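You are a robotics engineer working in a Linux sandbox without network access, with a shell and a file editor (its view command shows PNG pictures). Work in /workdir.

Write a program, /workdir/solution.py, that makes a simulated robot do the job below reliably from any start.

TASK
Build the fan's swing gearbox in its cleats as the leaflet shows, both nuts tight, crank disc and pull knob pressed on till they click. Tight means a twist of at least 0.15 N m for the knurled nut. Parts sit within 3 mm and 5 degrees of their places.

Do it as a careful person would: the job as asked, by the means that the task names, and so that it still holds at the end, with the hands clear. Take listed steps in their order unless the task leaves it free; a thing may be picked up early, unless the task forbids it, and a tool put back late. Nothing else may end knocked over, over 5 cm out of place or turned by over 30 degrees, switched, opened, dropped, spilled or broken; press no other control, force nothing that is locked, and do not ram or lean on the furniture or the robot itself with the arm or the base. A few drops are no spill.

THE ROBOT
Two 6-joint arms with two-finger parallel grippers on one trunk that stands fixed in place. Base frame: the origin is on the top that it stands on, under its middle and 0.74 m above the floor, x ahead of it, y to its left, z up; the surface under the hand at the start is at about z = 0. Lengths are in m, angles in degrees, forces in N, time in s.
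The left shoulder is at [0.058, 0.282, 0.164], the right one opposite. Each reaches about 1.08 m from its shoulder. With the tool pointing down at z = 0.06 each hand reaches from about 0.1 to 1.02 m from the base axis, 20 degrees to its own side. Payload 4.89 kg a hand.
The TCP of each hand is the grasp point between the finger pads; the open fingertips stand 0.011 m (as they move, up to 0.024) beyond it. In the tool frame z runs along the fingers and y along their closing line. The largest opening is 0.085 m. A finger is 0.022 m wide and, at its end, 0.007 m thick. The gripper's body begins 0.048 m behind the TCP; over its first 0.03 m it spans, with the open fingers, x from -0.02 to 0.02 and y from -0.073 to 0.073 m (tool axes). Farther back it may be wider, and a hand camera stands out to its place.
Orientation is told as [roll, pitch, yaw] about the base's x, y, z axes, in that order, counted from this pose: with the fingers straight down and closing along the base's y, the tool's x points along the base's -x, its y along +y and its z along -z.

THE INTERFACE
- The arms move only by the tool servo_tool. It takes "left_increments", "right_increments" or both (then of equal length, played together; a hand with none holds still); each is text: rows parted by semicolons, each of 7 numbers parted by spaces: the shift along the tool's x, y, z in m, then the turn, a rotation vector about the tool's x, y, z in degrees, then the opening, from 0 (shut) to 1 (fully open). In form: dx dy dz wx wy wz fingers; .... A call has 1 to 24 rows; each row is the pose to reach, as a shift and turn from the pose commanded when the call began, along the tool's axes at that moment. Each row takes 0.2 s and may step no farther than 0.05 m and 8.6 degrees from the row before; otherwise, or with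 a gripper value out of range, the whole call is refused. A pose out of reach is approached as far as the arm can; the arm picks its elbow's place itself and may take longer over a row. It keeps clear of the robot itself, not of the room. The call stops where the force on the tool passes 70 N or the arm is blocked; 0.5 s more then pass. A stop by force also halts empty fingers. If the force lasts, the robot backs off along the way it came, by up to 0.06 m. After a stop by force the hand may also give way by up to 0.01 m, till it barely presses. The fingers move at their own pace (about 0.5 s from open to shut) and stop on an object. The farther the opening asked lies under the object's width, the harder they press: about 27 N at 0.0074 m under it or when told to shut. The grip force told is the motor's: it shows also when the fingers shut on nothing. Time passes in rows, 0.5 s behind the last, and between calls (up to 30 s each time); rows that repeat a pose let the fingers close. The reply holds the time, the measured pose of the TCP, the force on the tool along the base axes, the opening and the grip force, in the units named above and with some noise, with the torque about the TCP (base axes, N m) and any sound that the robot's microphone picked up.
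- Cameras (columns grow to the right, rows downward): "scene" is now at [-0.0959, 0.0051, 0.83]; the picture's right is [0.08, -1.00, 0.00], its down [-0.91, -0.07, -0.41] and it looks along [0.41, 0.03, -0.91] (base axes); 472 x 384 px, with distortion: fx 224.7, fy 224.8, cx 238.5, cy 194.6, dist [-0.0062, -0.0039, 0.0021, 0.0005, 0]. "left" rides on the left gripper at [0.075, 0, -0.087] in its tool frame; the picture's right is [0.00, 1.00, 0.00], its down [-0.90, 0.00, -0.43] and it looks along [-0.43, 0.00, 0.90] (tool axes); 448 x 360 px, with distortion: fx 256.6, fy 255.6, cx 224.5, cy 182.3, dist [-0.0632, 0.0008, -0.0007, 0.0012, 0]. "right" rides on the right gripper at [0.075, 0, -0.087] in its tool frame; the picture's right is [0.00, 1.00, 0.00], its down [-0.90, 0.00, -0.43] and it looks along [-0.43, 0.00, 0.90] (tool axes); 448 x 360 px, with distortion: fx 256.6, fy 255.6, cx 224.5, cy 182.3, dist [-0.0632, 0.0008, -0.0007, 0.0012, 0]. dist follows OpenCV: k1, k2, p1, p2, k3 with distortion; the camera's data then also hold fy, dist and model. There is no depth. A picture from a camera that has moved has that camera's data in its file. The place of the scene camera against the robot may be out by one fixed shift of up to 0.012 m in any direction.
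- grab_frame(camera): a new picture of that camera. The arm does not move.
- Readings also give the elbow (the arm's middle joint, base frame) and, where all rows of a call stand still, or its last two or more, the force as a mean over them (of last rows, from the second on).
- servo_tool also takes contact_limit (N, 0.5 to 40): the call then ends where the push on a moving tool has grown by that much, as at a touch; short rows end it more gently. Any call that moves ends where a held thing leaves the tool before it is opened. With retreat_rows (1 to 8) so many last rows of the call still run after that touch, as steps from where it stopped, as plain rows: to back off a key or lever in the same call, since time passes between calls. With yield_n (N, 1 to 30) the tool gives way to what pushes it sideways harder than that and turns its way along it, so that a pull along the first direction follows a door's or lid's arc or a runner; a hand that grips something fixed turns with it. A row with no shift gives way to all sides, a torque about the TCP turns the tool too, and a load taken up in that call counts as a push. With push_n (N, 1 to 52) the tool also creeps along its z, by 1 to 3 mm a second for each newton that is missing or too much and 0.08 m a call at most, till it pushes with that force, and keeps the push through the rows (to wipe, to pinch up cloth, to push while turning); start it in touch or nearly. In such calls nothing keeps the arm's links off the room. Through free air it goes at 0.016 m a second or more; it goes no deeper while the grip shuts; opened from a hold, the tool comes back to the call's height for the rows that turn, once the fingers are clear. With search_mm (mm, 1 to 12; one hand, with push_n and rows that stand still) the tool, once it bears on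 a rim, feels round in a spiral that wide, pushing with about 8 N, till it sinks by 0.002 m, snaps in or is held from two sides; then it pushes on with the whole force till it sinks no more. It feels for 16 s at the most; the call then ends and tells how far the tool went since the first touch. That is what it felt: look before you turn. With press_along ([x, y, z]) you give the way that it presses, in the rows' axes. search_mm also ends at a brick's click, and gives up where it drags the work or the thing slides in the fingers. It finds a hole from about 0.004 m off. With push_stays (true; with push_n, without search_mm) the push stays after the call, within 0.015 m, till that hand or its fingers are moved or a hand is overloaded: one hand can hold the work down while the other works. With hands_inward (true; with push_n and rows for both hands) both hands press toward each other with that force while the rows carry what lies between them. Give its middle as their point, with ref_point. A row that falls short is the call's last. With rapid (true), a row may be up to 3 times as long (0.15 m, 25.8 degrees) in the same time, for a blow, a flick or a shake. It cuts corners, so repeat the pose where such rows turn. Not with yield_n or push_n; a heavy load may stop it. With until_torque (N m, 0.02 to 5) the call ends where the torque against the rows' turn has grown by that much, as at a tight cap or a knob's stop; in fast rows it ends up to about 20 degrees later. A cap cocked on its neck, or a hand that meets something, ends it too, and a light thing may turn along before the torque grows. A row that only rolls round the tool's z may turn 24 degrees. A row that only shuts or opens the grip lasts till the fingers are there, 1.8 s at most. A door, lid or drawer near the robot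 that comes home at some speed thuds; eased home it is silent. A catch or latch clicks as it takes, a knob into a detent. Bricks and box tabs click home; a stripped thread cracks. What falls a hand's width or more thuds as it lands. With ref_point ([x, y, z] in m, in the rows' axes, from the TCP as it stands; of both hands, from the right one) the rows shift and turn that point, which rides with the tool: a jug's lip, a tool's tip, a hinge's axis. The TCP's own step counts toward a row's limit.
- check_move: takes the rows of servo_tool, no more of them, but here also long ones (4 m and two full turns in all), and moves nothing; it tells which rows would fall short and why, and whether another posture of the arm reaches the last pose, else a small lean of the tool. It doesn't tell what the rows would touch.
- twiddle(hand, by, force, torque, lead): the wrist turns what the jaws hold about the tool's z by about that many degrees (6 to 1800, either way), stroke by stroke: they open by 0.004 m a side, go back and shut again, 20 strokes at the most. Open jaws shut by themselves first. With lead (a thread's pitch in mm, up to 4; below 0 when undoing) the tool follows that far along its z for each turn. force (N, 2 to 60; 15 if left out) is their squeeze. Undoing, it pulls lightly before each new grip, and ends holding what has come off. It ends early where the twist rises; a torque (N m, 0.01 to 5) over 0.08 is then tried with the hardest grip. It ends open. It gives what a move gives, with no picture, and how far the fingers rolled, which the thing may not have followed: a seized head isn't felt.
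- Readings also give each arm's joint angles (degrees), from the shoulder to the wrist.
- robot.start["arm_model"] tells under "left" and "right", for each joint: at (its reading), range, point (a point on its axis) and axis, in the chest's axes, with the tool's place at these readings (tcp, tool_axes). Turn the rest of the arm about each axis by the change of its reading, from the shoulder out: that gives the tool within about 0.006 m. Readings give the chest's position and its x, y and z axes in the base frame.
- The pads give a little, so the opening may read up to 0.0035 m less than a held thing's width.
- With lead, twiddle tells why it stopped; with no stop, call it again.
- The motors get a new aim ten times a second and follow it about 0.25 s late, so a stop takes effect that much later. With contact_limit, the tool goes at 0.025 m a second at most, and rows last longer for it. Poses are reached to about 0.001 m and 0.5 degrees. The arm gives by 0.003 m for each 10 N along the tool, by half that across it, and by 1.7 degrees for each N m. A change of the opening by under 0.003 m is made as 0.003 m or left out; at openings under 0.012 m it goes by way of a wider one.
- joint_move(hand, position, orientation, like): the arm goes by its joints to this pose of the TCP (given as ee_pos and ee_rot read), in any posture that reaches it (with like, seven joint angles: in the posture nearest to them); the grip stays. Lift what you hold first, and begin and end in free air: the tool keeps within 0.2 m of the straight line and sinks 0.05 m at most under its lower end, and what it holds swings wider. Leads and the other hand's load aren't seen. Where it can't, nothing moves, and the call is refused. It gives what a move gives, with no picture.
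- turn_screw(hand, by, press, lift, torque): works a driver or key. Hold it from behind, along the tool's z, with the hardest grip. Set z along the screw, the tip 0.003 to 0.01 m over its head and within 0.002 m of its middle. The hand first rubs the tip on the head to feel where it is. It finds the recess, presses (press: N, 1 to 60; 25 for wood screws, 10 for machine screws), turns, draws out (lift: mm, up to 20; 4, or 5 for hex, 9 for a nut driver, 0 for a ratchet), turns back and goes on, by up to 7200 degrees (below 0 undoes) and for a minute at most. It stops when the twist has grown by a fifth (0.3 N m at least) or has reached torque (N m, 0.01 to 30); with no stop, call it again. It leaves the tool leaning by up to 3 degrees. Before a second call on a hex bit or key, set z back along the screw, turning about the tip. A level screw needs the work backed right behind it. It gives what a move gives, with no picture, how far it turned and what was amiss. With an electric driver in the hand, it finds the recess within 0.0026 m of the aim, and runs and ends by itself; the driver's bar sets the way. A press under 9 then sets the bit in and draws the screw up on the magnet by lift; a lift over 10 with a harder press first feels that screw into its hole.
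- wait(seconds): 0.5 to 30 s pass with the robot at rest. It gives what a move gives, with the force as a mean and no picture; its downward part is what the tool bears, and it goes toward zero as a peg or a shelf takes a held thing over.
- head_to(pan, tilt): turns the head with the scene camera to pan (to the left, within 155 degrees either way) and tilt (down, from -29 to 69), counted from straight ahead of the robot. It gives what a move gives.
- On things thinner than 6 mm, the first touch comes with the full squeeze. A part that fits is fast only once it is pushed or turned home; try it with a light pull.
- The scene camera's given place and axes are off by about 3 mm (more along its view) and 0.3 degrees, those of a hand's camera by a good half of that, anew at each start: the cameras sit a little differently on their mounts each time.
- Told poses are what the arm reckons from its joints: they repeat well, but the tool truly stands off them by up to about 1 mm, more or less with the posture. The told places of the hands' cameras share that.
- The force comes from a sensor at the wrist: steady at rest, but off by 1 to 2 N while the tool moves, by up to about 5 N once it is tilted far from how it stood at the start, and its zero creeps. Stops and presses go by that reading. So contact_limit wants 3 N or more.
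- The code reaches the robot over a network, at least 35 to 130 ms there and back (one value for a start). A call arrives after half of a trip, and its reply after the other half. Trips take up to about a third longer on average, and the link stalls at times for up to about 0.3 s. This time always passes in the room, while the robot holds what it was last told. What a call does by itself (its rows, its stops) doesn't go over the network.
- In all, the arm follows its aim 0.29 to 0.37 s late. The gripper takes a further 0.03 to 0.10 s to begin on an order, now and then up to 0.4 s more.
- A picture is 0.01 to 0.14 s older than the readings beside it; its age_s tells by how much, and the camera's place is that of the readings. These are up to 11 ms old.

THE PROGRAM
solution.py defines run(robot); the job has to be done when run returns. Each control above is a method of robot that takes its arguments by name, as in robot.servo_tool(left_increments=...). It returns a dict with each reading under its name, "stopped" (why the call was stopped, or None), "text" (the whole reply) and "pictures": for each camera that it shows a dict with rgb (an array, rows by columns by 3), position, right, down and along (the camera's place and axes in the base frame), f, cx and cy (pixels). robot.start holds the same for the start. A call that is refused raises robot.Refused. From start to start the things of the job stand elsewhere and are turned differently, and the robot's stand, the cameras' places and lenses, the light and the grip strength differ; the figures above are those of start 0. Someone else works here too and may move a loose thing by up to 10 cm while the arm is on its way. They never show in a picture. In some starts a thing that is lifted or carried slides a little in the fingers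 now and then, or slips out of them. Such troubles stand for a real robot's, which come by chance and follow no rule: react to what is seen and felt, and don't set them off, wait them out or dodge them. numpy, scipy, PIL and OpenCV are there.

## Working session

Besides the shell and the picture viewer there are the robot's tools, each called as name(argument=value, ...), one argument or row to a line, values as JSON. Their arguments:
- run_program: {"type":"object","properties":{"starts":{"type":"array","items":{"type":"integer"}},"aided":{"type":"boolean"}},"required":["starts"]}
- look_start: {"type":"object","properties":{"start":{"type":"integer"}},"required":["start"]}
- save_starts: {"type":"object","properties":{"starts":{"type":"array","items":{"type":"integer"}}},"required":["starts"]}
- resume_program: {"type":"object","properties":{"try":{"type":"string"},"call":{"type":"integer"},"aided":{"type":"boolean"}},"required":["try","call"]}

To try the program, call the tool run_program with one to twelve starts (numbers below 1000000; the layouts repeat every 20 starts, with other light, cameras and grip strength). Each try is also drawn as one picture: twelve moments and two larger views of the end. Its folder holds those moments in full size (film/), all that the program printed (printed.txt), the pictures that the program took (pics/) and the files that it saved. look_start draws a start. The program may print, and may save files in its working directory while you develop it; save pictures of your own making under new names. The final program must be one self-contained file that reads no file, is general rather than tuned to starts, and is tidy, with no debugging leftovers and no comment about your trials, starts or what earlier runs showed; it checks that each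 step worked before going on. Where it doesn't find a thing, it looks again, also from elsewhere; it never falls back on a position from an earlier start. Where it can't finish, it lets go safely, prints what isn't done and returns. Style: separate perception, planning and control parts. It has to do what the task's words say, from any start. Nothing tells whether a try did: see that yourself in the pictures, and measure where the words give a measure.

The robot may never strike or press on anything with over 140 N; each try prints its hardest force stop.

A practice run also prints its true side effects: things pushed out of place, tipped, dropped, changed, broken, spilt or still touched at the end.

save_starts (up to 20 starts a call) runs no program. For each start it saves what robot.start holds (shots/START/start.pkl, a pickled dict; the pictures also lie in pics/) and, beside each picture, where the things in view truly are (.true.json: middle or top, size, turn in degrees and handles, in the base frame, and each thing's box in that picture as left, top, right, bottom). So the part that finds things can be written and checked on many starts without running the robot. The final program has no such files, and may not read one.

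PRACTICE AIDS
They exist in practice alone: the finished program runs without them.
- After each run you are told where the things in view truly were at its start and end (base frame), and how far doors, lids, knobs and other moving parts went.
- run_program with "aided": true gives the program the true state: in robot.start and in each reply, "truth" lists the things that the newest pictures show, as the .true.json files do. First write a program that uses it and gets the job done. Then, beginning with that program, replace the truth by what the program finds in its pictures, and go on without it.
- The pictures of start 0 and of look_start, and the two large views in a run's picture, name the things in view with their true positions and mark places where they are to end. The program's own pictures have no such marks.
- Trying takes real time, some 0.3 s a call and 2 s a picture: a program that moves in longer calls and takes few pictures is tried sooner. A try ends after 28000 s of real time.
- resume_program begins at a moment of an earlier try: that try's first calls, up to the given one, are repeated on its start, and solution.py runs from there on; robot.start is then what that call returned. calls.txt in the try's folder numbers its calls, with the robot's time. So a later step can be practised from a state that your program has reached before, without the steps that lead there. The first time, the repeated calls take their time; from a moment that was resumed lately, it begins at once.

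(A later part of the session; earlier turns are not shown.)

```bash
cd /workdir; cat dev/src/3_perception.py
```

```text
# ======================================================================================================================
# Perception
# ======================================================================================================================

EDGE_NOISE = 0.6  # pixels


class Camera:
    """A hand camera: its lens, and its mount on the tool, as told and as calibrated."""

    def __init__(self, picture, tool):
        self.focal = np.array([picture["f"], picture.get("fy", picture["f"])])
        self.centre = np.array([picture["cx"], picture["cy"]])
        self.distortion = np.array(picture.get("dist", np.zeros(5)), float)
        self.told = self.mount = tool.inverse() @ Pose(self.axes(picture), np.array(picture["position"]) * 1000)

    @staticmethod
    def axes(picture):
        told = np.column_stack([picture[axis] for axis in ("right", "down", "along")])
        return Rotation.from_matrix(told).as_matrix()

    def pixels(self, points):
        """Where points of the camera's frame show; those far out of sight come to lie off the picture."""
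        x, y = (np.clip(points[..., k] / np.maximum(points[..., 2], 1e-3), -1.3, 1.3) for k in (0, 1))
        k1, k2, p1, p2, k3 = self.distortion
        r2 = x * x + y * y
        radial = 1 + r2 * (k1 + r2 * (k2 + r2 * k3))
        bent = [x * radial + 2 * p1 * x * y + p2 * (r2 + 2 * x * x),
                y * radial + p1 * (r2 + 2 * y * y) + 2 * p2 * x * y]
        return np.stack(bent, axis=-1) * self.focal + self.centre


def sample(image, pixels, interpolation=cv2.INTER_LINEAR):
    """The image's values at a two-way table of pixels; zero off the picture."""
    if not pixels.size:
        return np.zeros(pixels.shape[:2] + image.shape[2:], np.float32)
    return np.concatenate([cv2.remap(image, pixels[first:first + 30000].astype(np.float32), None, interpolation)
                           for first in range(0, len(pixels), 30000)])


class View:
    """One picture of a hand camera, with its colours told against the blue that it shows at the board's spots."""

    def __init__(self, picture, camera, tcp, opening, board):
        self.camera = camera
        self.tool = Pose(camera.axes(picture) @ camera.told.R.T, tcp)
        self.size = picture["rgb"].shape[:2]
        self.clear = 1 - self.covered(Body(gripper(opening), self.tool))
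        self.clear[[0, 1, -2, -1]] = self.clear[:, [0, 1, -2, -1]] = 0

        rgb = np.asarray(picture["rgb"], np.float32)
        self.shades = 6.5 * np.log(cv2.GaussianBlur(rgb, (0, 0), 0.5) + 20)
        logs = np.log(cv2.GaussianBlur(rgb, (0, 0), 0.8) + 8)
        pixels = self.pixels(board)[None]
        tones = sample(logs, pixels)[sample(self.clear, pixels) > 0.99]
        tones = tones[tones[:, 2] > tones[:, 0] + 0.15]
        red, green, blue = np.moveaxis(logs - (np.median(tones, axis=0) if len(tones) > 20 else np.log(BLUE)), -1, 0)
        self.colours = np.dstack([(red + green + blue) / 3, red - green, (red + green) / 2 - blue]).astype(np.float32)
        self.not_board = np.clip(self.colours[..., 1:] @ np.float32([4.2, 7.1]) - 1.15, 0, 1)
        self._likeness = {}

    @property
    def pose(self):
        return self.tool @ self.camera.mount

    def pixels(self, points):
        return self.camera.pixels(self.pose.inverse()(points))

    def covered(self, *bodies, margin=0):
        """For each pixel, 1 if it shows one of the bodies or lies within so many pixels of that, else 0."""
        mask = np.zeros(self.size, np.uint8)
        for body in bodies:
            for solid in body.shape.solids:
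                corners = np.round(self.pixels(body.pose(solid.corners))).astype(np.int32)
                cv2.fillConvexPoly(mask, cv2.convexHull(corners), 1)
        return cv2.dilate(mask, np.ones((2 * margin + 1,) * 2, np.uint8)).astype(np.float32)

    def likeness(self, colour):
        """For each pixel, from 0 to 1, how much it looks like a colour. Its later tones count less."""
        if colour not in self._likeness:
            bright, red, yellow = np.moveaxis(self.colours, -1, 0)
            tones = [np.exp(-0.5 * (((red - r) / (0.04 + 0.13 * r)) ** 2 + ((yellow - y) / (0.06 + 0.15 * y)) ** 2
                                    + ((bright - np.clip(bright, dark, light)) / 0.15) ** 2)) * (0.6 if k else 1)
                     for k, (r, y, dark, light) in enumerate(colour)]
            alike = np.max(tones, axis=0) * self.not_board
            if colour is STEEL:  # It mirrors the board, so that little but its streaks sets it off.
                streaks = cv2.GaussianBlur(np.abs(bright - cv2.medianBlur(cv2.medianBlur(bright, 5), 5)), (0, 0), 1.2)
                alike = np.maximum(alike, np.clip(streaks * 25 - 0.3, 0, 0.8) * (yellow < 0.35))
            self._likeness[colour] = (alike * self.clear).astype(np.float32)
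        return self._likeness[colour]

    def without(self, colour, bodies):
        """A copy that no longer shows a colour where it is only to be expected, on those bodies that have it."""
        view, alike = copy.copy(self), self.likeness(colour)
        masks = [self.covered(body, margin=1) * self.clear for body in bodies]
        unlike = sum(mask for mask in masks if np.sum(mask * alike) < 0.3 * np.sum(mask))
        view._likeness = {colour: alike * ((sum(masks) == 0) | (unlike > 0))}
        return view


def colour_share(views, colour, points):
    """For each row of points, how well they show the colour in the views that see them."""
    pixels = [view.pixels(points) for view in views]
    seen = sum(sample(view.clear, at) for view, at in zip(views, pixels))
    alike = sum(sample(view.likeness(colour), at) for view, at in zip(views, pixels))
    return (alike / np.maximum(seen, min(len(views), 1.5))).mean(axis=1)


def bare_share(views, points):
    """For each row of points, the share that lies in free air: some view sees the board through them."""
    bare = [sample((1 - view.not_board) * view.clear, view.pixels(points)) for view in views]
    return np.max(bare, axis=0).mean(axis=1)


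def silhouette_share(views, colour, body, others):
    """How well the body's silhouette agrees with what is not bare board around it, away from the other bodies."""
    both, either = 20.0, 30.0  # Where nothing can be told, it agrees middlingly.
    for view in views:
        window = view.covered(body, margin=10) * view.clear * (1 - view.covered(*others, margin=2))
        drawn, shown = view.covered(body), np.maximum(view.not_board, view.likeness(colour))
        both += np.sum(window * np.minimum(drawn, shown))
        either += np.sum(window * np.maximum(drawn, shown))
    return both / either


def in_sight(views, body):
    """Whether the views show about all of a body."""
    corners = body.pose(body.shape.corners)[None]
    return np.max([sample(view.clear, view.pixels(corners)) for view in views], axis=0).mean() > 0.9


def apart_share(views, colour, points, perched):
    """For each row of points beside a thing, how well they set it off: by the board or, if perched, by any colour."""
    return 1 - colour_share(views, colour, points) if perched else bare_share(views, points)


def search(views, shape, colour, spots, rests, taken=(), perched=False):
    """The likeliest poses of a shape: filled with its colour, set off all round, and in no other body's place.

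    Each of the rests, which are poses at the origin, is tried at each of the spots.
    """
    def merit(places, inside, around):
        return colour_share(views, colour, places[:, None] + inside) \
            + apart_share(views, colour, places[:, None] + around, perched) - 1

    for body in taken:
        spots = spots[body.distance(spots + 3 * UP) > 0]
    found, poses = [], []
    for rest in rests:
        inside, around = rest(shape.core), Body(shape, rest).surroundings()
        best = spots[colour_share(views, colour, spots[:, None] + inside[:5]) > 0.15]
        if len(best):
            best = best[np.argsort(-merit(best, inside[:12], around[:12]))[:200]]
            found += [(score, rest.shifted(spot)) for score, spot in zip(merit(best, inside, around), best)]
    for score, pose in sorted(found, key=lambda entry: -entry[0]):
        if score < -0.1 or len(poses) == 3:
            break
        if all(gap(pose(shape.centre), other(shape.centre)) > 8 for other in poses) \
                and not Body(shape, pose).overlaps(taken):
            poses.append(pose)
    return poses


def seen_edges(view, body, others):
    """The body's edge samples that a view sees: points, pixels, the way across the edge, worth and vagueness."""
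    eye = view.pose.p
    outline = body.shape.outline(body.pose.inverse()(eye))
    points = body.pose(outline[:, :3])
    pixels = view.pixels(points)
    along = view.pixels(points + outline[:, 3:6] @ body.pose.R.T) - pixels
    vague = np.hypot(EDGE_NOISE, outline[:, 6] * view.camera.focal[0] / np.linalg.norm(points - eye, axis=1))
    seen = sample(view.clear, pixels[None])[0] > 0.99
    for other in others:
        if other is not body and seen.any():
            seen[seen] = ~other.hides(eye, points[seen])
    worth = np.minimum(np.linalg.norm(along[seen], axis=1), 1.0)
    return points[seen], pixels[seen], unit(along[seen])[:, ::-1] * [-1, 1], worth, vague[seen]


def slope(view, pixels, way):
    """How much the picture changes between the two sides of each pixel."""
    return np.linalg.norm(sample(view.shades, pixels + way) - sample(view.shades, pixels - way), axis=2)


def nearest_edges(view, pixels, across, reach):
    """Looks across from each pixel for the picture's edge: how far off it lies, and how clear it is."""
    steps = np.arange(-reach - 0.75, reach + 0.76, 0.25)
    lines = pixels[:, None] + steps[:, None] * across[:, None]
    along = across[:, None, ::-1] * [1, -1]
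    profile = np.mean([sample(view.shades, lines + side * along, cv2.INTER_CUBIC) for side in (-0.8, 0, 0.8)], axis=0)
    change, steps = np.linalg.norm(profile[:, 4:] - profile[:, :-4], axis=2), steps[3:-3]
    before, at, after = change[:, :-2], change[:, 1:-1], change[:, 2:]
    merit = ((at >= before) & (at > after)) * np.sqrt(at) * np.exp(-0.5 * (steps / (0.6 * reach)) ** 2)
    row, peak = np.arange(len(pixels)), merit.argmax(axis=1)
    before, at, after = before[row, peak], at[row, peak], after[row, peak]
    offset = steps[peak] + 0.125 * np.clip((before - after) / np.minimum(before - 2 * at + after, -1e-6), -1, 1)
    return offset, np.clip((at - 0.25) / 0.6, 0, 1) * (merit.max(axis=1) > 0)


def edge_support(views, body, others=()):
    """The share of the body's visible edges that the pictures bear out."""
    borne = total = 0.0
    for view in views:
        _, pixels, across, worth, vague = seen_edges(view, body, others)
        offset, clear = nearest_edges(view, pixels, across, 2.0)
        borne += np.sum(worth * clear * np.exp(-0.5 * (offset / vague) ** 2))
        total += worth.sum()
    return borne / max(total, 20)


def slide(views, body, shifts, others=()):
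    """Shifts the body by that one of the shifts which lays most of its edges on the pictures' edges."""
    merit = np.zeros(len(shifts))
    for view in views:
        points, _, across, worth, vague = seen_edges(view, body, others)
        if len(points):
            pixels = view.pixels(shifts[:, None] + points)
            edge = slope(view, pixels, across * 0.7) - slope(view, pixels, across[:, ::-1] * [0.7, -0.7])
            merit += (np.tanh(np.maximum(edge, 0) / 1.5) * sample(view.clear, pixels)) @ (worth / vague)
    body.pose = body.pose.shifted(shifts[merit.argmax()])
    return body


def fit(views, bodies, spread, others=(), reaches=(3, 2, 1.5, 1.5), frame=None, mount_spread=np.zeros(6)):
    """Moves the bodies, as one, till their edges lie on the pictures' edges.

    `spread` tells how far they may be off, in three shifts and three turns of the frame (the base's axes at the first
    body, unless given). With `mount_spread` the camera's mount is calibrated along with them.
    """
    frame = frame or placed(*bodies[0].pose.p)
    starts, camera = [body.pose for body in bodies], views[0].camera
    spreads = np.concatenate([spread, mount_spread])
    mounted = camera.told.inverse() @ camera.mount
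    change = np.concatenate([np.zeros(6), mounted.p, rotation_vector(mounted.R)])
    for reach in reaches:
        rows, offsets, trust = [], [], []
        for view, body in itertools.product(views, bodies):
            points, pixels, across, worth, vague = seen_edges(view, body, [*bodies, *others])
            offset, clear = nearest_edges(view, pixels, across, reach)
            pull = np.column_stack([np.sum((view.pixels(points + d) - view.pixels(points - d)) * across, axis=1)
                                    for d in np.eye(3) / 2])
            rows.append(np.hstack([sign * block @ pivot.R for sign, pivot in ((1, frame), (-1, view.pose))
                                   for block in (pull, np.radians(np.cross(points - pivot.p, pull)))]))
            offsets.append(offset)
            trust.append(2 * worth * clear * (EDGE_NOISE / vague) ** 2)
        rows, offsets, trust = np.vstack(rows) * spreads, np.concatenate(offsets), np.concatenate(trust)
        step, so_far = np.zeros(12), change / np.where(spreads > 0, spreads, np.inf)
        for scale in (reach, reach / 2, reach / 4, reach / 5):
            weighted = rows.T * trust / (1 + ((offsets - rows @ step) / scale) ** 2)
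            step = np.linalg.solve(weighted @ rows + np.eye(12), weighted @ offsets - so_far)
        change += step * spreads
        for body, start in zip(bodies, starts):
            body.pose = frame @ Pose(turn(*change[3:6]), change[:3]) @ frame.inverse() @ start
        if np.any(mount_spread):
            camera.mount = camera.told @ Pose(turn(*change[9:]), change[6:9])


def grid(frame, xs, ys, spacing):
    """Spots in a rectangle of a frame's x-y plane."""
    return frame([(x, y, 0.0) for x in np.arange(xs[0], xs[1] + 1e-6, spacing)
                  for y in np.arange(ys[0], ys[1] + 1e-6, spacing)])


def find_case(views):
    """The rough pose of the case, by its four cleats, or None."""
    spots = grid(placed(z=20), (80, 750), (-550, 550), 5)
    found = []
    for pose in search(views, CLEATS, WOOD, spots, [placed(yaw=yaw) for yaw in range(0, 180, 6)]):
        cleats = Body(CLEATS, pose)
        fit(views, [cleats], (9, 9, 5, 0, 0, 5), reaches=(5, 4, 3, 2, 1.5))
        found.append((edge_support(views, cleats), cleats.pose))
    support, pose = max(found, key=lambda entry: entry[0], default=(0, None))
    return pose if support > 0.35 else None


def calibrate(views, rough, board_height=None):
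    """Calibrates a hand camera on the empty case in its cleats, and gives their pose."""
    start = rough if board_height is None else rough.at_height(board_height)
    spread, mount_spread = (9, 9, 9 if board_height is None else 0, 0, 0, 5), (2, 2, 3, 0.3, 0.3, 0.3)
    cleats = Body(CLEATS, start)
    fit(views, [cleats], spread, reaches=(8, 6, 4, 3), mount_spread=mount_spread)
    case = max((Body(CASE, cleats.pose @ placed(yaw=yaw)) for yaw in (0, 180)),
               key=lambda body: edge_support(views, body, [cleats]))
    fit(views, [case, cleats], spread, mount_spread=mount_spread)
    if edge_support(views, case, [cleats]) < 0.4:
        raise Unfinished("the case does not show clearly")
    return case.pose


class Seeker:
    """Seeks a part on the bench. One that was dropped may have toppled, or be perched on another thing."""

    def __init__(self, views, part, bench, dropped=False):
        self.views, self.part, self.shape, self.dropped = views, part, part.shape, dropped
        self.others, self.level = bench.bodies(), bench.level

    def support(self, body):
        return edge_support(self.views, body, self.others)

    def match(self, body):
        """How well the pictures bear a body out. Edges alone may not tell which side of a dropped part is up."""
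        silhouette = silhouette_share(self.views, self.part.colour, body, self.others) if self.dropped else 0.0
        return self.support(body) + 1.5 * silhouette

    def rests(self):
        """For each side that the part may lie on, its poses at the origin."""
        step = 15 if self.shape.radius < 25 else 7.5
        sides = [((0, 0), self.part.lookalike)]
        sides += [((x, y), 360 * (y < 180)) for x, y in self.part.topples if self.dropped]
        return [[self.shape.resting(turn(z=yaw) @ turn(*side)) for yaw in np.arange(0, max(period, 1), step)]
                for side, period in sides]

    def perches(self, spots):
        """Places over the spots that lie close enough to another thing for the part to rest on it."""
        places = np.vstack([spots + height * UP for height in range(3, 46, 3)])
        return places[np.min([body.distance(places) for body in self.others], axis=0) < 0.6 * self.shape.radius]

    def refine(self, rough, perched):
        """The body that the pictures bear out best near a rough pose."""
        part, turns = self.part, bool(self.part.period) or not rough.upright
        spread, shifts = (3, 3, 0.1, 0, 0, 10 * turns), grid(placed(), (-6, 6), (-6, 6), 1)
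        if perched:
            spread = (3, 3, 3, 8, 8, 10 * turns)
            shifts = np.vstack([grid(placed(z=z), (-7.5, 7.5), (-7.5, 7.5), 1.5) for z in np.arange(-9, 10, 1.5)])
        yaws = np.arange(-2, 3) * min(8, 150 / self.shape.radius) if turns else [0]
        if not rough.upright and not perched:
            yaws = np.arange(0, 360, 15)
        bodies = [Body(self.shape, turned_about(rough(self.shape.centre), turn(z=yaw)) @ rough) for yaw in yaws]
        for body in bodies:
            slide(self.views, body, shifts, self.others)
            if perched:
                fit(self.views, [body], spread, self.others, reaches=(7, 6, 5, 4, 3))
            fit(self.views, [body], spread, self.others)
        best = max(bodies, key=self.match)
        if part.period > part.lookalike:
            best = max((Body(self.shape, best.pose @ placed(yaw=yaw)) for yaw in np.arange(0, 360, part.lookalike)),
                       key=self.support)
            fit(self.views, [best], spread if rough.upright else (*spread[:3], 3, 3, 10), self.others)
        return best

    def hidden_share(self, body):
        return np.mean([np.any([other.hides(view.pose.p, body.core) for other in self.others], axis=0)
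                        for view in self.views])

    def merit(self, body, perched):
        """How likely it is that the body is the part; zero if it cannot be. In doubt it stands on the board."""
        edges = self.support(body)
        filled = colour_share(self.views, self.part.colour, body.core[None])[0]
        apart = apart_share(self.views, self.part.colour, body.surroundings()[None], perched)[0]
        if edges < 0.38 or filled < 0.3 or apart < 0.4 or not in_sight(self.views, body) or body.overlaps(self.others):
            return 0.0
        if perched and (edges < 0.5 or body.bottom < self.level - 1.5 or self.hidden_share(body) > 0.3):
            return 0.0
        return self.match(body) + 0.3 * (filled + apart) - 0.15 * perched

    def find(self, spots, guesses=(), perches=False, hint=False):
        """The part's body near one of the guessed poses, at one of the spots or, if asked, perched there; or None.

        As a hint of where to look more closely, the least unlikely body will do.
        """
        starts = [(pose, perches and Body(self.shape, pose).bottom > self.level + 2) for pose in guesses]
        grounds = [(self.views, spots, False)]
        if perches:
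            unexplained = [view.without(self.part.colour, self.others) for view in self.views]
            grounds.append((unexplained, self.perches(spots), True))
        for (views, places, perched), rests in itertools.product(grounds, self.rests()):
            poses = search(views, self.shape, self.part.colour, places, rests, self.others, perched)
            starts += [(pose, perched) for pose in poses]
        bodies = [(self.refine(pose, perched), perched) for pose, perched in starts]
        merit, body = max(((self.merit(*entry), entry[0]) for entry in bodies), key=lambda e: e[0], default=(0, None))
        if not merit and hint:
            return max((body for body, _ in bodies if not body.overlaps(self.others)), key=self.match, default=None)
        return body if merit else None


def has_gone(views, part, body):
    """Whether the pictures show the bare board where the part was."""
    return bare_share(views, body.core[None])[0] > 0.5 and colour_share(views, part.colour, body.core[None])[0] < 0.25


class Load:
    """A part in the fingers, as a picture shows it before it is lifted. Its poses are in the tool's frame.

    One camera cannot tell a slide along the fingers from one across them. What looks like a slide toward the tips is
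    taken as such, since the part's weight draws it there; the opposite is taken as a slide mainly across.
    """
    SLIDES = np.vstack([np.outer(np.arange(7, 0, -0.2), (-1, 0, -0.4)), np.outer(np.arange(0, 14, 0.25), (0, 0, 1))])

    def __init__(self, view, step, grip, pose):
        self.step, self.shape, self.grip, self.slid = step, step.part.shape, grip, np.zeros(3)
        body = Body(self.shape, view.tool @ pose)
        fit([view], [body], (0.25, 0.1, 0, 0.7, 0.25, 0.2), frame=view.tool @ placed(*pose(grip.pads)))
        self.gripped = view.tool.inverse() @ body.pose
        face = np.vstack([self.shape.layer(-0.4, 0.4, 1500), self.shape.edges[:, :3]])
        self.face = self.gripped(face[~self.shape.hides(body.pose.inverse()(view.pose.p), face, -0.5)])
        self.pattern, self.shown = self.contrasts(view, self.slid[None])

    @property
    def pose(self):
        return self.gripped.shifted(self.slid)

    def contrasts(self, view, slides):
        """For each slide in the fingers: the picture's contrast at the part's face, and where that is in sight."""
        points = view.tool(self.face + slides[:, None])
        pixels = view.pixels(points)
        way = 0.8 * unit(view.pixels(points + view.tool.R[:, 2]) - pixels)
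        return np.tanh(slope(view, pixels, way) / 2), sample(view.clear, pixels) > 0.99

    def follow(self, view):
        """Measures how far the part has slid since, by the look that it had then. False if it is not recognised."""
        pattern, shown = self.contrasts(view, self.SLIDES)
        shown = shown & self.shown
        count = np.maximum(shown.sum(axis=1, keepdims=True), 1)
        then, now = (unit(shown * (values - np.sum(values * shown, axis=1, keepdims=True) / count))
                     for values in (self.pattern, pattern))
        match = np.sum(then * now, axis=1)
        best = np.argmax(match - 0.08 * (np.linalg.norm(self.SLIDES - self.slid, axis=1) > 2.5))
        if match[best] > 0.2:
            self.slid = self.SLIDES[best]
        return match[best] > 0.2


class Bench:
    """What is known to stand on the board, in the base frame as the working arm reckons it."""

    def __init__(self, pose):
        self.cleats, self.case, self.cradle = Body(CLEATS, pose), Body(CASE, pose), None
        self.loose, self.fitted, self.dropped = {}, {}, set()

    def bodies(self, without=None):
        known = [self.cleats, self.case, self.cradle, *self.loose.values(), *self.fitted.values()]
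        return [body for body in known if body is not None and body is not without]

    @property
    def level(self):
        return self.cleats.pose.p[2]

    def spots(self, spacing, margin=0.0):
        return grid(self.cleats.pose, *(np.add(span, (margin, -margin)) for span in (BOARD_X, BOARD_Y)), spacing)

    def seat(self, step):
        return self.case.pose @ step.seat

    def has_room(self, tool, elbow):
        """Whether the hand and its wrist keep off the leaflet, and the elbow off the wall."""
        local = self.cleats.pose.inverse()
        _, y, z = (local @ tool)(np.vstack([hand(FULLY_OPEN).corners, WRIST])).T
        return np.all(y < BOARD_Y[1] + LEAFLET_SLOPE * z) and local(elbow)[0] > WALL_X + ELBOW_RADIUS

    def shift_to(self, pose):
        """Moves all that is known along with the cleats."""
        motion = pose @ self.cleats.pose.inverse()
        for body in self.bodies():
            body.pose = motion @ body.pose

    def is_near_seat(self, step):
        return step in self.loose and gap(self.loose[step].pose.p, self.seat(step).p) < 10

    def confirm(self, views, step):
        """Measures a loose part anew about where it was last seen. It is forgotten if it is not there."""
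        known = self.loose.pop(step)
        spots = grid(placed(*known.centre[:2], self.level), (-24, 24), (-24, 24), 2)
        body = Seeker(views, step.part, self, step in self.dropped).find(spots, [known.pose], step in self.dropped)
        if body:
            self.loose[step] = body
        return body

    def discover(self, views, lost=None):
        """Forgets the parts that have left their places, and searches the pictures for all that is missing.

        The bulkiest come first, since a small part's model may fit into a larger part of like colour. The part of the
        step that is `lost` is sought on top of the other things too, and a hint of it is kept.
        """
        self.loose = {step: body for step, body in self.loose.items() if not has_gone(views, step.part, body)}
        spots = self.spots(3)
        self.cradle = self.cradle or Seeker(views, WORM_CRADLE, self).find(spots)
        missing = [step for step in LEAFLET if step not in self.loose and step not in self.fitted]
        for step in sorted(missing, key=lambda step: -step.part.shape.bulk):
            guesses = [self.cradle.pose.shifted(8.8 * UP)] if step.part is WORM_SHAFT and self.cradle else []
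            body = Seeker(views, step.part, self, step in self.dropped).find(spots, guesses, step is lost, step is lost)
            if body:
                self.loose[step] = body

    def follow_case(self, views):
        """Measures the case anew, since it has some play in its cleats."""
        cover = [body for body in self.fitted.values() if body.shape is COVER]
        fit(views, [self.case, *cover], (0.7, 0.7, 0, 0, 0, 0.7), self.bodies(), reaches=(2, 1.5, 1.5))
        for step, body in self.fitted.items():
            body.pose = self.seat(step)

    def on_seat(self, views, step):
        """The body of the step's part on or over its seat, or None if it does not show there."""
        part, seat, others = step.part, self.seat(step), self.bodies()
        bodies = [Body(part.shape, seat) for _ in range(2)]
        slide(views, bodies[1], np.outer(np.arange(0, part.lead + 2, 0.5), UP), others)
        for body in bodies:
            fit(views, [body], (0.7, 0.7, 2, 1, 1, 5 if part.period else 0), others)
            body.pose = body.pose.at_height(max(body.pose.p[2], seat.p[2]))
        edges = [edge_support(views, body, others) for body in bodies]
        body = bodies[int(edges[1] > edges[0] + 0.03)]
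        coloured = colour_share(views, part.colour, body.core[None])[0] > 0.25
        return body if coloured and max(edges) > (0.5 if part.colour in PALE else 0.33) else None
```

```bash
cd /workdir; cat dev/src/4_planning.py dev/src/5_control.py
```

```text
# ======================================================================================================================
# Planning
# ======================================================================================================================

HEADROOM = 10.0       # kept over the tallest thing in travel
PICK_SPARE = 12.0     # by which the fingers are wider than a part when they go for it
RELEASE_SPARE = 5.0   # and when they let it go
MIN_CLEARANCE = 0.6
MAX_YAW = 140.0


def between(start, goal, step):
    """Tool poses up to the goal in steps that a row allows. The wrist never turns the back way round."""
    (lean0, yaw0), (lean1, yaw1) = (lean_and_yaw(pose.R @ FINGERS_DOWN) for pose in (start, goal))
    angle = np.hypot(np.linalg.norm(lean1 - lean0), yaw1 - yaw0)
    count = max(1, int(np.ceil(max(np.linalg.norm(goal.p - start.p) / step, angle / 7.5) - 1e-6)))
    return [Pose(tool_axes(yaw0 + t * (yaw1 - yaw0), lean0 + t * (lean1 - lean0)), start.p + t * (goal.p - start.p))
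            for t in np.arange(1, count + 1) / count]


def routes(start, goal, hanging, floor):
    """Ways up, across and down on which the hanging points stay over the floor: straight, then wider of the robot."""
    level = floor - min((hanging @ pose.R[2]).min() for pose in [start, *between(start, goal, np.inf)])
    first, last = (pose.at_height(max(pose.p[2], level)) for pose in (start, goal))
    yield [first, last, goal]
    across = between(first, last, 20)
    for wider in (60, 120):
        yield [first, across[len(across) // 2].shifted([wider, 0, 0]), last, goal]


def view_poses(target, yaw, distance, floor, leans):
    """Tool poses that point the fingers, and so the camera, at a target: for each lean, away from the robot."""
    for lean in leans:
        axes = tool_axes(yaw, (0, lean, 0))
        pose = Pose(axes, target - axes[:, 2] * distance)
        too_low = floor - pose(hand(FULLY_OPEN).corners)[:, 2].min()
        yield pose.shifted(max(too_low, 0) * axes[:, 2] / axes[2, 2])


class Clutter:
    """The things near a place that the hand must keep off."""

    def __init__(self, bodies, place, level):
        points = np.vstack([body.pose(body.shape.skin) for body in bodies])
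        self.points, self.level = points[np.linalg.norm(points[:, :2] - place[:2], axis=1) < 130], level

    def clearance(self, tool, *openings):
        """How far the hand stays off the things, up to 5 mm; below zero if it meets one, or the board."""
        if min(tool(hand(opening).corners)[:, 2].min() for opening in openings) < self.level + 0.5:
            return -1.0
        local = tool.inverse()(self.points)
        return min(hand(opening).distance(local).min(initial=5.0) for opening in openings)


@dataclass(frozen=True, eq=False)
class Grasp:
    """A way to take a part and put it somewhere: the tool's pose at the pick and the part's pose at the end."""
    grip: Grip
    pick: Pose
    hold: Pose
    spare: float
    cost: float
    goal: Pose = None

    @property
    def put(self):
        return self.goal @ self.hold.inverse()


def holding_poses(body, grip, leans=(0,), shifts=(0,)):
    """Tool poses that hold a part, each with its cost. The fingers close on a level line and lean about it."""
    yaws = np.arange(-135, 136, 15.0)
    if grip.across is not None or not body.pose.upright:
        closing = np.cross(UP, body.pose.R[:, 2]) if grip.across is None else body.pose.R @ heading(grip.across)
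        yaws = wrapped(bearing(closing) + np.array([-90, 90] if abs(closing[2]) < 0.2 else []))
    for yaw, lean, shift in itertools.product(yaws[np.abs(yaws) <= MAX_YAW], leans, shifts):
        axes, pads = tool_axes(yaw, heading(yaw + 90) * lean), body.pose(grip.pads)
        tips = pads + 4 * axes[:, 2] + shift * heading(yaw)
        tips[2] = max(tips[2], body.bottom + 1.2 + 11 * abs(axes[2, 0]))
        aside, _, depth = (tips - pads) @ axes
        if abs(aside) < 7.5 and depth > 0:
            cost = abs(yaw) / 90 + abs(aside) / 3 + abs(lean) / 10 + max(0, 3 - depth)
            yield Pose(axes, tips - axes[:, 2] * fingertip(grip.width)), cost


def picks(bench, body, grip, leans=(0,), shifts=(0,)):
    """The grasps, still without a goal, that have room for the fingers where the part is."""
    others, itself = (Clutter(bodies, body.pose.p, bench.level) for bodies in (bench.bodies(without=body), [body]))
    for pose, cost in holding_poses(body, grip, leans, shifts):
        if itself.clearance(pose, grip.width + 2) < 0.3:
            continue
        for spare, penalty in ((min(PICK_SPARE, FULLY_OPEN - grip.width - 2), 0), (RELEASE_SPARE, 2)):
            room = others.clearance(pose, grip.width, grip.width + spare)
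            if room >= MIN_CLEARANCE:
                yield Grasp(grip, pose, pose.inverse() @ body.pose, spare, cost + penalty + (5 - room) / 2)
                break


def fitting_grasps(bench, step):
    """The upright grasps that have room both where the part is and on its seat, the best first.

    A part that would fit either way round stays the way round that it is laid out.
    """
    part, body, seat = step.part, bench.loose[step], bench.seat(step)
    if body.pose.tilt > 4:
        return []
    at_seat, width = Clutter(bench.bodies(without=body), seat.p, bench.level), part.grip.width
    lies = body.pose.yaw - seat.yaw
    yaws = [lies - wrapped(lies, part.period)] if part.period else lies + np.arange(0, 360, 15)
    grasps, rooms = [], {}
    for pick, yaw in itertools.product(picks(bench, body, part.grip, shifts=(0, -3.5, 3.5)), yaws):
        grasp = replace(pick, goal=seat @ placed(yaw=yaw))
        key = put_yaw, _ = round(tool_yaw(grasp.put)), round(grasp.hold.p[0])
        if abs(put_yaw) <= MAX_YAW and key not in rooms:
            rooms[key] = at_seat.clearance(grasp.put, width, width + RELEASE_SPARE)
        if rooms.get(key, -1) >= MIN_CLEARANCE:
            swing = abs(put_yaw - tool_yaw(grasp.pick))
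            grasps.append(replace(grasp, cost=grasp.cost + (5 - rooms[key]) + abs(put_yaw) / 180 + swing / 40))
    return sorted(grasps, key=lambda grasp: grasp.cost)


def free_spots(bench, near, radius, without=None):
    """Bare places on the board, well apart: those roomy enough for a part and the fingers, the nearest first."""
    spots = bench.spots(20, margin=radius + 25)
    room = np.min([np.linalg.norm(spots[:, None, :2] - body.pose(body.shape.corners)[:, :2], axis=2).min(axis=1)
                   if body.shape.radius < 30 else body.distance(spots + 3 * UP)
                   for body in bench.bodies(without)], axis=0)
    chosen = []
    for spot in sorted(spots[room > radius + 28], key=lambda spot: gap(spot, near)):
        if all(gap(spot, other) > 35 for other in chosen):
            chosen.append(spot)
    return chosen


def rightings(pose, tool):
    """The axes that a tool may turn a part to: upright, or first onto its side if it lies upside down."""
    if pose.tilt < 150:
        return [turn(*-lean_and_yaw(pose.R)[0]) @ pose.R]
    return [axes for axes in (turn(*tool.R[:, 1] * s * 90) @ pose.R for s in BOTH) if axes[2, 2] > -0.1]


def moving_grasps(bench, step, spots):
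    """Grasps, leaning if need be, that set a part down at one of the spots; the best first.

    The part ends upright and turned as on its seat, as far as the wrist allows.
    """
    part, body = step.part, bench.loose[step]
    upright = body.pose.upright
    leans, shifts = ((0, -15, 15, -25, 25), (0, -4, 4, -7, 7)) if upright else (np.arange(-60, 61, 7.5), (0,))
    clutters = [Clutter(bench.bodies(without=body), spot, bench.level) for spot in spots]
    options = [(rank, pick, axes) for rank, grip in enumerate(part.grips)
               for pick in picks(bench, body, grip, leans, shifts) for axes in rightings(body.pose, pick.pick)]
    grasps = []
    for rank, pick, axes in options:
        wanted = wrapped(bench.seat(step).yaw - lean_and_yaw(axes)[1], part.period) if part.period else 0
        yaw, width = tool_yaw(Pose(axes @ pick.hold.R.T, spots[0])), pick.grip.width
        swings = [np.clip(yaw + wanted, -MAX_YAW, MAX_YAW) - yaw] if upright else np.arange(-135, 136, 45) - yaw
        for swing, (place, spot) in itertools.product(swings, enumerate(spots)):
            grasp = replace(pick, goal=placed(*spot) @ part.shape.resting(turn(z=swing) @ axes))
            release = grasp.put.shifted((0 if upright else 5) * UP)  # A leaning finger may touch down first.
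            if clutters[place].clearance(release, width, width + PICK_SPARE) >= MIN_CLEARANCE:
                awkward = (180 - grasp.put.tilt) / 10 + abs(swing - wanted) / 90
                grasps.append(replace(grasp, cost=grasp.cost + rank + place + awkward))
    return sorted(grasps, key=lambda grasp: grasp.cost)


# ======================================================================================================================
# Control
# ======================================================================================================================

MAX_ROWS = 24


def tool_pose(reply, side):
    axes = Rotation.from_euler("xyz", reply[f"{side}_ee_rot"], degrees=True).as_matrix() @ FINGERS_DOWN
    return Pose(axes, np.array(reply[f"{side}_ee_pos"], float) * 1000)


class Arm:
    """One arm with its camera. `aim` is the pose last commanded, `pose` the one last measured."""

    def __init__(self, robot, side):
        self.robot, self.side = robot, side
        self.sign = 1 if side == "left" else -1
        self.clicked = False
        self.read(robot.start)
        self.aim, self.opening = self.pose, min(self.width, FULLY_OPEN)
        self.links = Linkage(robot.start["arm_model"][side], 1000 * np.array(robot.start["chest position"]))
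        self.camera = Camera(robot.start["pictures"][side], self.pose)

    def read(self, reply):
        self.pose = tool_pose(reply, self.side)
        self.width = reply[f"{self.side}_gripper_width"] * 1000
        self.force = np.array(reply[f"{self.side}_force"], float)
        self.clicked |= bool(re.search(r"^heard:.*(snap|click)", reply["text"], re.MULTILINE))
        return reply.get("stopped")

    def rows(self, poses):
        steps = [self.aim.inverse() @ pose for pose in poses]
        rows = [[*step.p / 1000, *rotation_vector(step.R), self.opening / FULLY_OPEN] for step in steps]
        return {f"{self.side}_increments": ";".join(" ".join(f"{value:.6f}" for value in row) for row in rows)}

    def reaches(self, *poses):
        """Whether the arm can go through these poses in straight lines."""
        corners = [pose for a, b in zip((self.aim, *poses), poses)
                   for pose in (between(a, b, 1e6)[len(between(a, b, 1e6)) // 2], b)]
        try:
            return "every row is in reach" in self.robot.check_move(**self.rows(corners))["text"]
        except self.robot.Refused:
            return False

    def play(self, poses, **options):
        """Plays the poses as rows and tells why the arm stopped, if it did."""
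        for first in range(0, len(poses), MAX_ROWS):
            start, goal = self.aim, poses[first:first + MAX_ROWS][-1]
            stopped = self.read(self.robot.servo_tool(**self.rows(poses[first:first + MAX_ROWS]), **options))
            self.aim = goal
            if stopped and "row's line" in stopped:
                way = unit(goal.p - start.p)
                self.aim = Pose(goal.R, start.p + way * (way @ (self.pose.p - start.p)))
            shift, angle = self.pose.off(self.aim)
            if shift > 4 or angle > 2:
                self.aim = self.pose
            if stopped:
                return stopped
        return None

    def move(self, *goals, step=40.0, rest=1, **options):
        poses = [pose for a, b in zip((self.aim, *goals), goals) for pose in between(a, b, step)]
        return self.play(poses + poses[-1:] * rest, **options)

    def set_fingers(self, opening):
        self.opening = float(np.clip(opening, 0, FULLY_OPEN))
        self.play([self.aim])

    def settle(self, goal, point=(0, 0, 0)):
        """Goes to the goal and trims the aim, in the steps that the motors take, till a point of the tool is right."""
        if self.move(goal):
            return False
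        for _ in range(4):
            twist = np.round(rotation_vector(goal.R @ self.pose.R.T) * 1.4) / 2
            shift = np.round((goal(point) - Pose(turn(*twist) @ self.pose.R, self.pose.p)(point)) * 0.85)
            if not twist.any() and not shift.any():
                break
            self.move(Pose(turn(*twist) @ self.aim.R, self.aim.p + shift))
        return True

    def descend(self, depth, limit, step=1.0):
        """Goes straight down and tells whether something stopped it with a push of `limit`."""
        return bool(self.move(self.aim.shifted(-depth * UP), step=step, contact_limit=limit))

    def rise(self, height, step=5.0):
        return self.move(self.aim.shifted(height * UP), step=step, rest=0)

    def twiddle(self, by, lead, torque):
        """Turns what is between the jaws, which end open. Gives how far they rolled and the twist that stopped them."""
        reply = self.robot.twiddle(hand=self.side, by=by, force=15, torque=torque, lead=lead)
        stopped = self.read(reply) or ""
        self.aim, self.opening = self.pose, min(self.width, FULLY_OPEN)
        told = re.search(r"([\d.]+) N m", stopped)
        twist = torque if "torque asked for" in stopped else float(told.group(1)) if told else 0.0
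        return abs(float(reply.get("fingers rolled", 0))), twist

    def look(self, board):
        picture = self.robot.grab_frame(camera=self.side)["pictures"][self.side]
        return View(picture, self.camera, self.pose.p, self.width, board)
```

```bash
cd /workdir; cat dev/src/6_job.py
```

```text
# ======================================================================================================================
# The job
# ======================================================================================================================

NUT_PITCH = 0.8
NUT_TORQUE = 0.25   # N m aimed at
NUT_TIGHT = 0.19    # N m that will do, with a margin over what is asked
MAX_SLIDE = 2.2     # in the fingers, beyond which a part is set down and taken anew
TRIES = 10
FEELING = [(0, 0), (0, 0), (1, 0), (-1, 0), (0, 1), (0, -1), (2, 1), (-2, -1), (-1, 2), (1, -2), (2, -1), (-2, 1)]


class Builder:
    """Works through the leaflet, one arm at a time; the other waits over its end of the board."""

    def __init__(self, robot):
        self.arms = [Arm(robot, "left"), Arm(robot, "right")]
        self.arm = None
        self.bench = None
        self.frames = {}    # for each arm, where it reckons the cleats to be
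        self.held = None    # the load of the working arm
        self.missed = []    # the tool poses at which a part could not be gripped
        self.done = []

    # ---- Getting about

    @property
    def floor(self):
        return max(body.top for body in self.bench.bodies()) + HEADROOM

    def route(self, goal):
        """A way to the goal, over everything, that the arm can go; None if there is none."""
        arm, hanging = self.arm, hand(round(min(self.arm.width, FULLY_OPEN))).corners
        if self.held:
            hanging = np.vstack([hanging, self.held.pose(self.held.shape.corners)])
        for way in routes(arm.aim, goal, hanging, self.floor):
            if all(self.bench.has_room(pose, arm.links.elbow(pose)) for pose in way[1:]) and arm.reaches(*way):
                return way
        return None

    def travel(self, goal):
        way = self.route(goal)
        return way is not None and not self.arm.move(*way)

    def open_to(self, opening):
        """Sets the empty fingers, high enough for their tips, which come forward as they close."""
        too_low = self.floor - self.arm.aim(hand(round(opening)).corners)[:, 2].min()
        if too_low > 2:
            self.arm.rise(too_low, step=20)
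        self.arm.set_fingers(opening)

    def park(self):
        side = self.bench.cleats.pose.p[1] + self.arm.sign * 300
        if not any(self.travel(Pose(tool_axes(0), np.array([x, side, 300.0]))) for x in (430, 480, 380)):
            raise Unfinished(f"the {self.arm.side} arm cannot get out of the way")

    def use(self, arm):
        if arm is not self.arm:
            if self.arm:
                self.park()
            self.arm = arm
            self.bench.shift_to(self.frames.get(arm, self.bench.cleats.pose))

    @property
    def other_arm(self):
        return self.arms[self.arm is self.arms[0]]

    def arms_for(self, place):
        """Both arms, first the one on whose side a place lies."""
        return self.arms if place[1] > self.bench.case.pose.p[1] else self.arms[::-1]

    # ---- Looking

    def look(self):
        return self.arm.look(self.bench.spots(8))

    def look_at(self, target, yaws, distance=55, leans=(0, 15, 30)):
        """Pictures of a target from those of the yaws that the arm can reach."""
        if self.arm.opening < FULLY_OPEN:
            self.arm.set_fingers(FULLY_OPEN)
        yaws = sorted(yaws, reverse=tool_yaw(self.arm.aim) > 0)
        return [self.look() for yaw in yaws
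                if any(self.travel(pose) for pose in view_poses(target, yaw, distance, self.floor, leans))]

    def survey(self, distance=170):
        """Pictures of the working arm's half of the board."""
        frame, views = self.bench.cleats.pose, []
        toward = self.arm.sign * np.sign(frame.R[1, 0])
        for x, y, yaw in ((70, 50, 0), (100, 160, -30), (210, 140, 40), (225, 45, 0), (160, 40, -60)):
            views += self.look_at(frame([toward * x, y, 0]), [yaw * self.arm.sign], distance, (8, 20, 30))
        return views

    def find_bench(self):
        """Looks down from high up, farther and farther out, till the case shows."""
        table, views = grid(placed(z=20), (150, 600), (-280, 280), 8), []
        for arm in self.arms:
            arm.set_fingers(FULLY_OPEN)
        for x, y in ((300, 220), (450, 130), (300, 60), (520, 300)):
            for arm in self.arms:
                aside = Pose(tool_axes(0), np.array([430, arm.sign * 290, max(320, arm.pose.p[2])]))
                if arm.reaches(aside):
                    arm.move(aside)
            for arm in self.arms:
                aside, pose = arm.aim, Pose(tool_axes(0, (0, 15, 0)), np.array([x, arm.sign * y, 310.0]))
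                if arm.reaches(pose) and not arm.move(pose):
                    views.append(arm.look(table))
                    arm.move(aside)
            pose = find_case(views) if views else None
            if pose:
                return Bench(pose)
        raise Unfinished("the case was not found")

    def feel_board(self):
        """The board's height, by a touch of the shut fingers on a bare spot."""
        arm, bench = self.arm, self.bench
        self.open_to(0)
        for spot in free_spots(bench, bench.case.pose([0, 0, 0]) + [60, arm.sign * 30, 0], 15):
            if self.travel(Pose(tool_axes(0), spot + (fingertip(0) + 40) * UP)):
                touched = arm.descend(34, 5, step=3) or arm.descend(12, 4, step=0.7)
                height = arm.pose.p[2] - fingertip(0)
                arm.rise(70, step=20)
                if touched and abs(height - bench.level) < 3:
                    return height
        raise Unfinished("the board is not where it seemed")

    def prepare(self):
        """Finds the case and the parts, and calibrates each arm with its camera."""
        self.bench = bench = self.find_bench()
        for arm in self.arms[::-1]:
            self.use(arm)
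            views = self.look_at(bench.case.pose([0, 0, 15]), (-70, 0, 70), 90)
            views += self.look_at(bench.case.pose([0, 0, 15]), (0,), 105, (22,))
            bench.shift_to(calibrate(views, bench.case.pose))
            wide = self.survey()
            bench.shift_to(calibrate(views + wide, bench.case.pose))
            bench.discover(wide)
            self.frames[arm] = calibrate(views + wide, bench.case.pose, self.feel_board())
            bench.shift_to(self.frames[arm])

    def measure(self, step, arm):
        """Measures a loose part from close by, and notes what has moved around it. None if the arm gets no view."""
        self.use(arm)
        views = self.look_at(self.bench.loose[step].centre, (-50, 0, 50))
        if len(views) < 2:
            return None
        found = self.bench.confirm(views, step) is not None
        self.bench.discover(views)
        return found and step in self.bench.loose

    def locate(self, step):
        """Finds and measures the step's part, searching ever more closely if it is not where it was."""
        bench, surveys = self.bench, 0
        for _ in range(14):
            if step in bench.loose:
                near, far = self.arms_for(bench.loose[step].centre)
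                found = self.measure(step, near)
                if found or (found is None and self.measure(step, far)):
                    return
            elif surveys < 6:
                if surveys % 2:
                    self.use(self.other_arm)
                if surveys == 2:
                    bench.dropped.add(step)
                bench.discover(self.survey((170, 140, 115)[surveys // 2]), step if surveys >= 2 else None)
                surveys += 1
        raise Unfinished(f"the {step.part.name} was not found")

    def shows_seated(self, step, proud, yaws):
        """Looks at the case and notes where the step's part is. True if on its seat, or at most `proud` over it."""
        bench = self.bench
        views = self.look_at(bench.case.pose([0, 0, 25]), yaws)
        if not views:
            raise Unfinished("the case cannot be looked at")
        bench.loose.pop(step, None)
        bench.fitted.pop(step, None)
        bench.follow_case(views)
        body, seat = bench.on_seat(views, step), bench.seat(step)
        if body is None:
            bench.dropped.add(step)
            return False
        shift, angle = body.pose.off(seat.at_height(min(body.pose.p[2], seat.p[2] + proud)))
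        right = shift < 2.2 and angle < 4.5
        (bench.fitted if right else bench.loose)[step] = body
        return right

    def sits(self, step, proud=0.0):
        """Whether the part is seen on its seat, at a first look or at a second one from other sides."""
        return any(self.shows_seated(step, proud, yaws) for yaws in ((-50, 0, 50), (-80, -25, 25, 80)))

    # ---- Handling

    def first_in_reach(self, grasps):
        """The first of the grasps whose pick and put the working arm reaches. Those that have missed come last."""
        known = {}

        def misses(grasp):
            return sum(shift < 4 and angle < 12 for shift, angle in map(grasp.pick.off, self.missed))

        def in_reach(pose):
            key = tuple(np.round([*pose.p / 10, *pose.R[:2].ravel() * 10]))
            if key not in known:
                known[key] = self.route(pose) is not None
            return known[key]

        grasps = sorted(grasps, key=misses)
        return next((grasp for grasp in grasps if in_reach(grasp.pick) and in_reach(grasp.put)), None)

    def holds(self):
        return self.held.grip.fits(self.arm.width)

    def let_go(self, opening):
        self.arm.set_fingers(opening)
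        self.held = None
        self.arm.rise(12, step=3)
        self.arm.rise(max(0, self.floor + fingertip(0) - self.arm.pose.p[2]), step=20)

    def still_there(self, step):
        """A last look from over the part, since it may have been moved while the arm was on its way."""
        views, known = [self.look()], self.bench.loose[step]
        others = self.bench.bodies(without=known)
        body = Body(known.shape, known.pose)
        fit(views, [body], (1, 1, 0.1, 0, 0, 1), others)
        return edge_support(views, body, others) > 0.3 and gap(body.pose.p, known.pose.p) < 2.5 \
            and not has_gone(views, step.part, known)

    def take(self, step, grasp, wary=True):
        """Takes the part and lifts it. False if it was not there to be taken, or did not stay in the fingers."""
        arm, body, grip = self.arm, self.bench.loose[step], grasp.grip
        opening = grip.width + grasp.spare
        self.open_to(opening)
        above = grasp.pick.at_height(max(self.floor + fingertip(0), grasp.pick.p[2] + 10))
        if not self.travel(above) or (wary and not self.still_there(step)):
            return False
        if arm.descend(above.p[2] - grasp.pick.p[2] - 1, 6, step=3) or not arm.settle(grasp.pick, grasp.hold.p):
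            self.missed.append(grasp.pick)
            self.let_go(opening)
            return False
        hold = arm.pose.inverse() @ body.pose
        arm.set_fingers(grip.width - 9)
        if not grip.fits(arm.width):
            self.missed.append(grasp.pick)
            self.let_go(max(arm.width + RELEASE_SPARE, opening))
            return False
        if grip.across is not None:  # Flat faces square up between the pads.
            hold = Pose(grasp.hold.R, hold.p)
        self.held = Load(self.look(), step, grip, hold.shifted([0, -hold(grip.pads)[1], 0]))
        del self.bench.loose[step]
        return not arm.rise(12, step=3) and not arm.move(arm.aim.shifted(15 * UP)) and self.holds()

    def holds_well(self):
        """Whether the part still sits in the fingers about as it was gripped."""
        return self.holds() and self.held.follow(self.look()) and np.linalg.norm(self.held.slid) < MAX_SLIDE

    def lower(self, step, goal):
        """Lowers the held part onto its seat, feeling round where it does not go in at once."""
        arm, part = self.arm, step.part
        rest = goal.shifted(part.proud * UP)
        over = part.lead - part.proud + 3
        if not self.holds_well() or not self.travel(rest.shifted((over + 8) * UP) @ self.held.pose.inverse()):
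            return False
        for x, y in FEELING:
            if not self.holds_well():
                return False
            hold = self.held.pose
            arm.settle(rest.shifted([x, y, over]) @ hold.inverse(), hold.p)
            unloaded = arm.force[2]
            arm.descend(over + 1.5, part.push, step=0.7 if over < 22 else 1.5)
            left = arm.pose(hold.p)[2] - rest.p[2]
            if left < 1.3 and arm.force[2] - unloaded < part.push:
                return self.holds()
            arm.move(arm.aim.at_height(arm.pose.p[2] + over + 2 - left), step=3)
        return False

    def set_down(self, step, goal):
        """Sets the held part down on the board by touch."""
        arm, hold = self.arm, self.held.pose
        if not self.travel(goal.shifted(25 * UP) @ hold.inverse()) or not self.holds():
            return False
        arm.descend(15, 5, step=3) or arm.descend(18, 4)
        self.bench.loose[step] = Body(step.part.shape, goal)
        self.let_go(self.held.grip.width + PICK_SPARE)
        return True

    def put_aside(self, step):
        """Frees the hand. A part that has left it may have dropped onto its seat, so it is sought there first."""
        arm, bench, shape = self.arm, self.bench, step.part.shape
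        if self.held and self.holds():
            pose = arm.pose @ self.held.pose
            axes = turn(z=pose.yaw) if pose.tilt < 40 else pose.R
            spots = free_spots(bench, pose.p + [80, arm.sign * 40, 0], shape.radius)
            if any(self.holds() and self.set_down(step, placed(*spot) @ shape.resting(axes)) for spot in spots):
                return
            if self.holds():
                raise Unfinished(f"there is no place to set the {step.part.name} down")
        if self.held:
            self.let_go(max(arm.width, self.held.grip.width) + RELEASE_SPARE)
            bench.loose[step] = Body(shape, bench.seat(step))

    def move_away(self, step, side):
        """Moves a loose part to a free spot on one side of the case. False if the working arm has no way to do so."""
        bench, body = self.bench, self.bench.loose[step]
        spots = free_spots(bench, bench.case.pose.p + [90, side * 70, 0], body.shape.radius, without=body)
        spots = [spot for spot in spots if self.arms_for(spot)[0].sign == side][:3]
        grasp = self.first_in_reach(moving_grasps(bench, step, spots)) if spots else None
        if grasp and not (self.take(step, grasp) and self.set_down(step, grasp.goal)):
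            self.put_aside(step)
        return grasp is not None

    def rearrange(self, step):
        """Makes way for a part that cannot go straight to its seat: moves it to a free spot, or else a neighbour."""
        bench, arm, place = self.bench, self.arm, self.bench.loose[step].centre
        seated = Body(step.part.shape, bench.seat(step))
        side = arm.sign if any(self.route(pose) for pose, _ in holding_poses(seated, step.part.grip)) else -arm.sign
        if self.move_away(step, side):
            return
        near = sorted((gap(body.centre, place) - body.shape.radius, LEAFLET.index(other))
                      for other, body in bench.loose.items() if other is not step)
        options = [(LEAFLET[index], arm) for distance, index in near if distance < 50]
        for other, mover in options + [(step, self.other_arm)]:
            if other in bench.loose and self.measure(other, mover) and self.move_away(other, side):
                return
        raise Unfinished(f"the {step.part.name} cannot be taken where it lies")

    # ---- Fastening

    def tighten(self, step):
        """Runs a nut down till it stops against the torque; one that binds early is backed off and started anew."""
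        arm, part, seat = self.arm, step.part, self.bench.seat(step)
        width, proud = part.grip.width, self.bench.fitted[step].pose.p[2] - seat.p[2]
        self.open_to(width + PICK_SPARE)
        grasps = sorted(picks(self.bench, self.bench.fitted[step], part.grip), key=lambda grasp: grasp.cost)
        pose = next((grasp.pick for grasp in grasps if self.travel(grasp.pick.shifted(25 * UP))), None)
        tight = False
        if pose and not arm.descend(24, 6, step=3):
            for _ in range(8):
                arm.settle(Pose(pose.R, seat([0, 0, proud + part.grip.tip]) + fingertip(width) * UP))
                rolled, twist = arm.twiddle(1080, NUT_PITCH, NUT_TORQUE)
                proud = max(0.0, proud - rolled / 360 * NUT_PITCH)
                tight = twist >= NUT_TIGHT
                if tight and proud < 2.5:
                    break
                if tight:
                    arm.twiddle(-(part.proud - proud) / NUT_PITCH * 360 - 90, -NUT_PITCH, 2 * NUT_TORQUE)
                    arm.set_fingers(width + PICK_SPARE)
                    proud, tight = part.proud, False
        self.let_go(width + PICK_SPARE)
        return tight

    def press(self, most):
        """Presses down by short steps till a part clicks, or the push reaches `most`."""
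        arm, unloaded = self.arm, self.arm.force[2]
        for _ in range(int(most / 5) + 3):
            if arm.clicked or arm.force[2] - unloaded > most:
                break
            arm.move(arm.aim.shifted(-2 * UP), step=1)
        arm.move(arm.aim.at_height(arm.pose.p[2]), step=2)

    def press_on_top(self, step):
        """Presses a part home with the shut fingertips, beside the crank pin where there is one."""
        arm = self.arm
        top = self.bench.seat(step)([-4, 0, 13.8] if step.part is CRANK_DISC else [0, 0, 30])
        self.open_to(0)
        if self.travel(Pose(tool_axes(wrapped(self.bench.case.pose.yaw + 90, 180)), top + (fingertip(0) + 12) * UP)):
            if arm.descend(14, 5):
                self.press(40)
            arm.rise(30)
        return arm.clicked

    # ---- The steps

    def bring(self, step, wary):
        """One try at bringing a measured part to its seat. A snap fit is pressed before the fingers let it go."""
        part = step.part
        grasp = self.first_in_reach(fitting_grasps(self.bench, step))
        if grasp is None:
            self.rearrange(step)
        elif self.take(step, grasp, wary) and self.lower(step, grasp.goal):
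            if part.fastening == "snap":
                self.press(22)
            self.bench.loose[step] = Body(part.shape, self.bench.seat(step))
            self.let_go(part.grip.width + RELEASE_SPARE)
        else:
            self.put_aside(step)

    def seat_part(self, step):
        """Brings the part to its seat, again and again till it is seen to sit there."""
        bench, part = self.bench, step.part
        for attempt in range(TRIES):
            if not bench.is_near_seat(step):
                self.locate(step)
            self.arm.clicked = False
            self.bring(step, wary=attempt < TRIES / 2)
            if bench.is_near_seat(step) and self.sits(step, part.proud):
                return
            if self.arm.clicked and part.fastening == "snap":
                raise Unfinished(f"the {part.name} has clicked but does not sit right")
        raise Unfinished(f"the {part.name} would not go on")

    def fasten(self, step):
        """Makes a seated part fast, if it is one that is and has not clicked yet."""
        part = step.part
        if not part.fastening or (part.fastening == "snap" and self.arm.clicked):
            return
        make_fast = self.tighten if part.fastening == "thread" else self.press_on_top
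        if not any(make_fast(step) for _ in range(3)):
            raise Unfinished(f"the {part.name} could not be made fast")
        if not self.sits(step):
            raise Unfinished(f"the {part.name} is fast but does not sit right")

    def build(self):
        self.prepare()
        for step in LEAFLET:
            self.seat_part(step)
            self.fasten(step)
            self.done.append(step)
            print(f"{step.part.name}: fitted")

    def withdraw(self):
        """Leaves the hands empty and clear of the work."""
        if self.held:
            self.put_aside(self.held.step)
        if self.arm:
            self.park()


def run(robot):
    builder = Builder(robot)
    for stage in (builder.build, builder.withdraw):
        try:
            stage()
        except (Unfinished, robot.Refused) as trouble:
            print(f"Stopped: {trouble}.")
    left = [step.part.name for step in LEAFLET if step not in builder.done]
    print("Not done: " + ", ".join(left) + "." if left else "The gearbox is built.")
```

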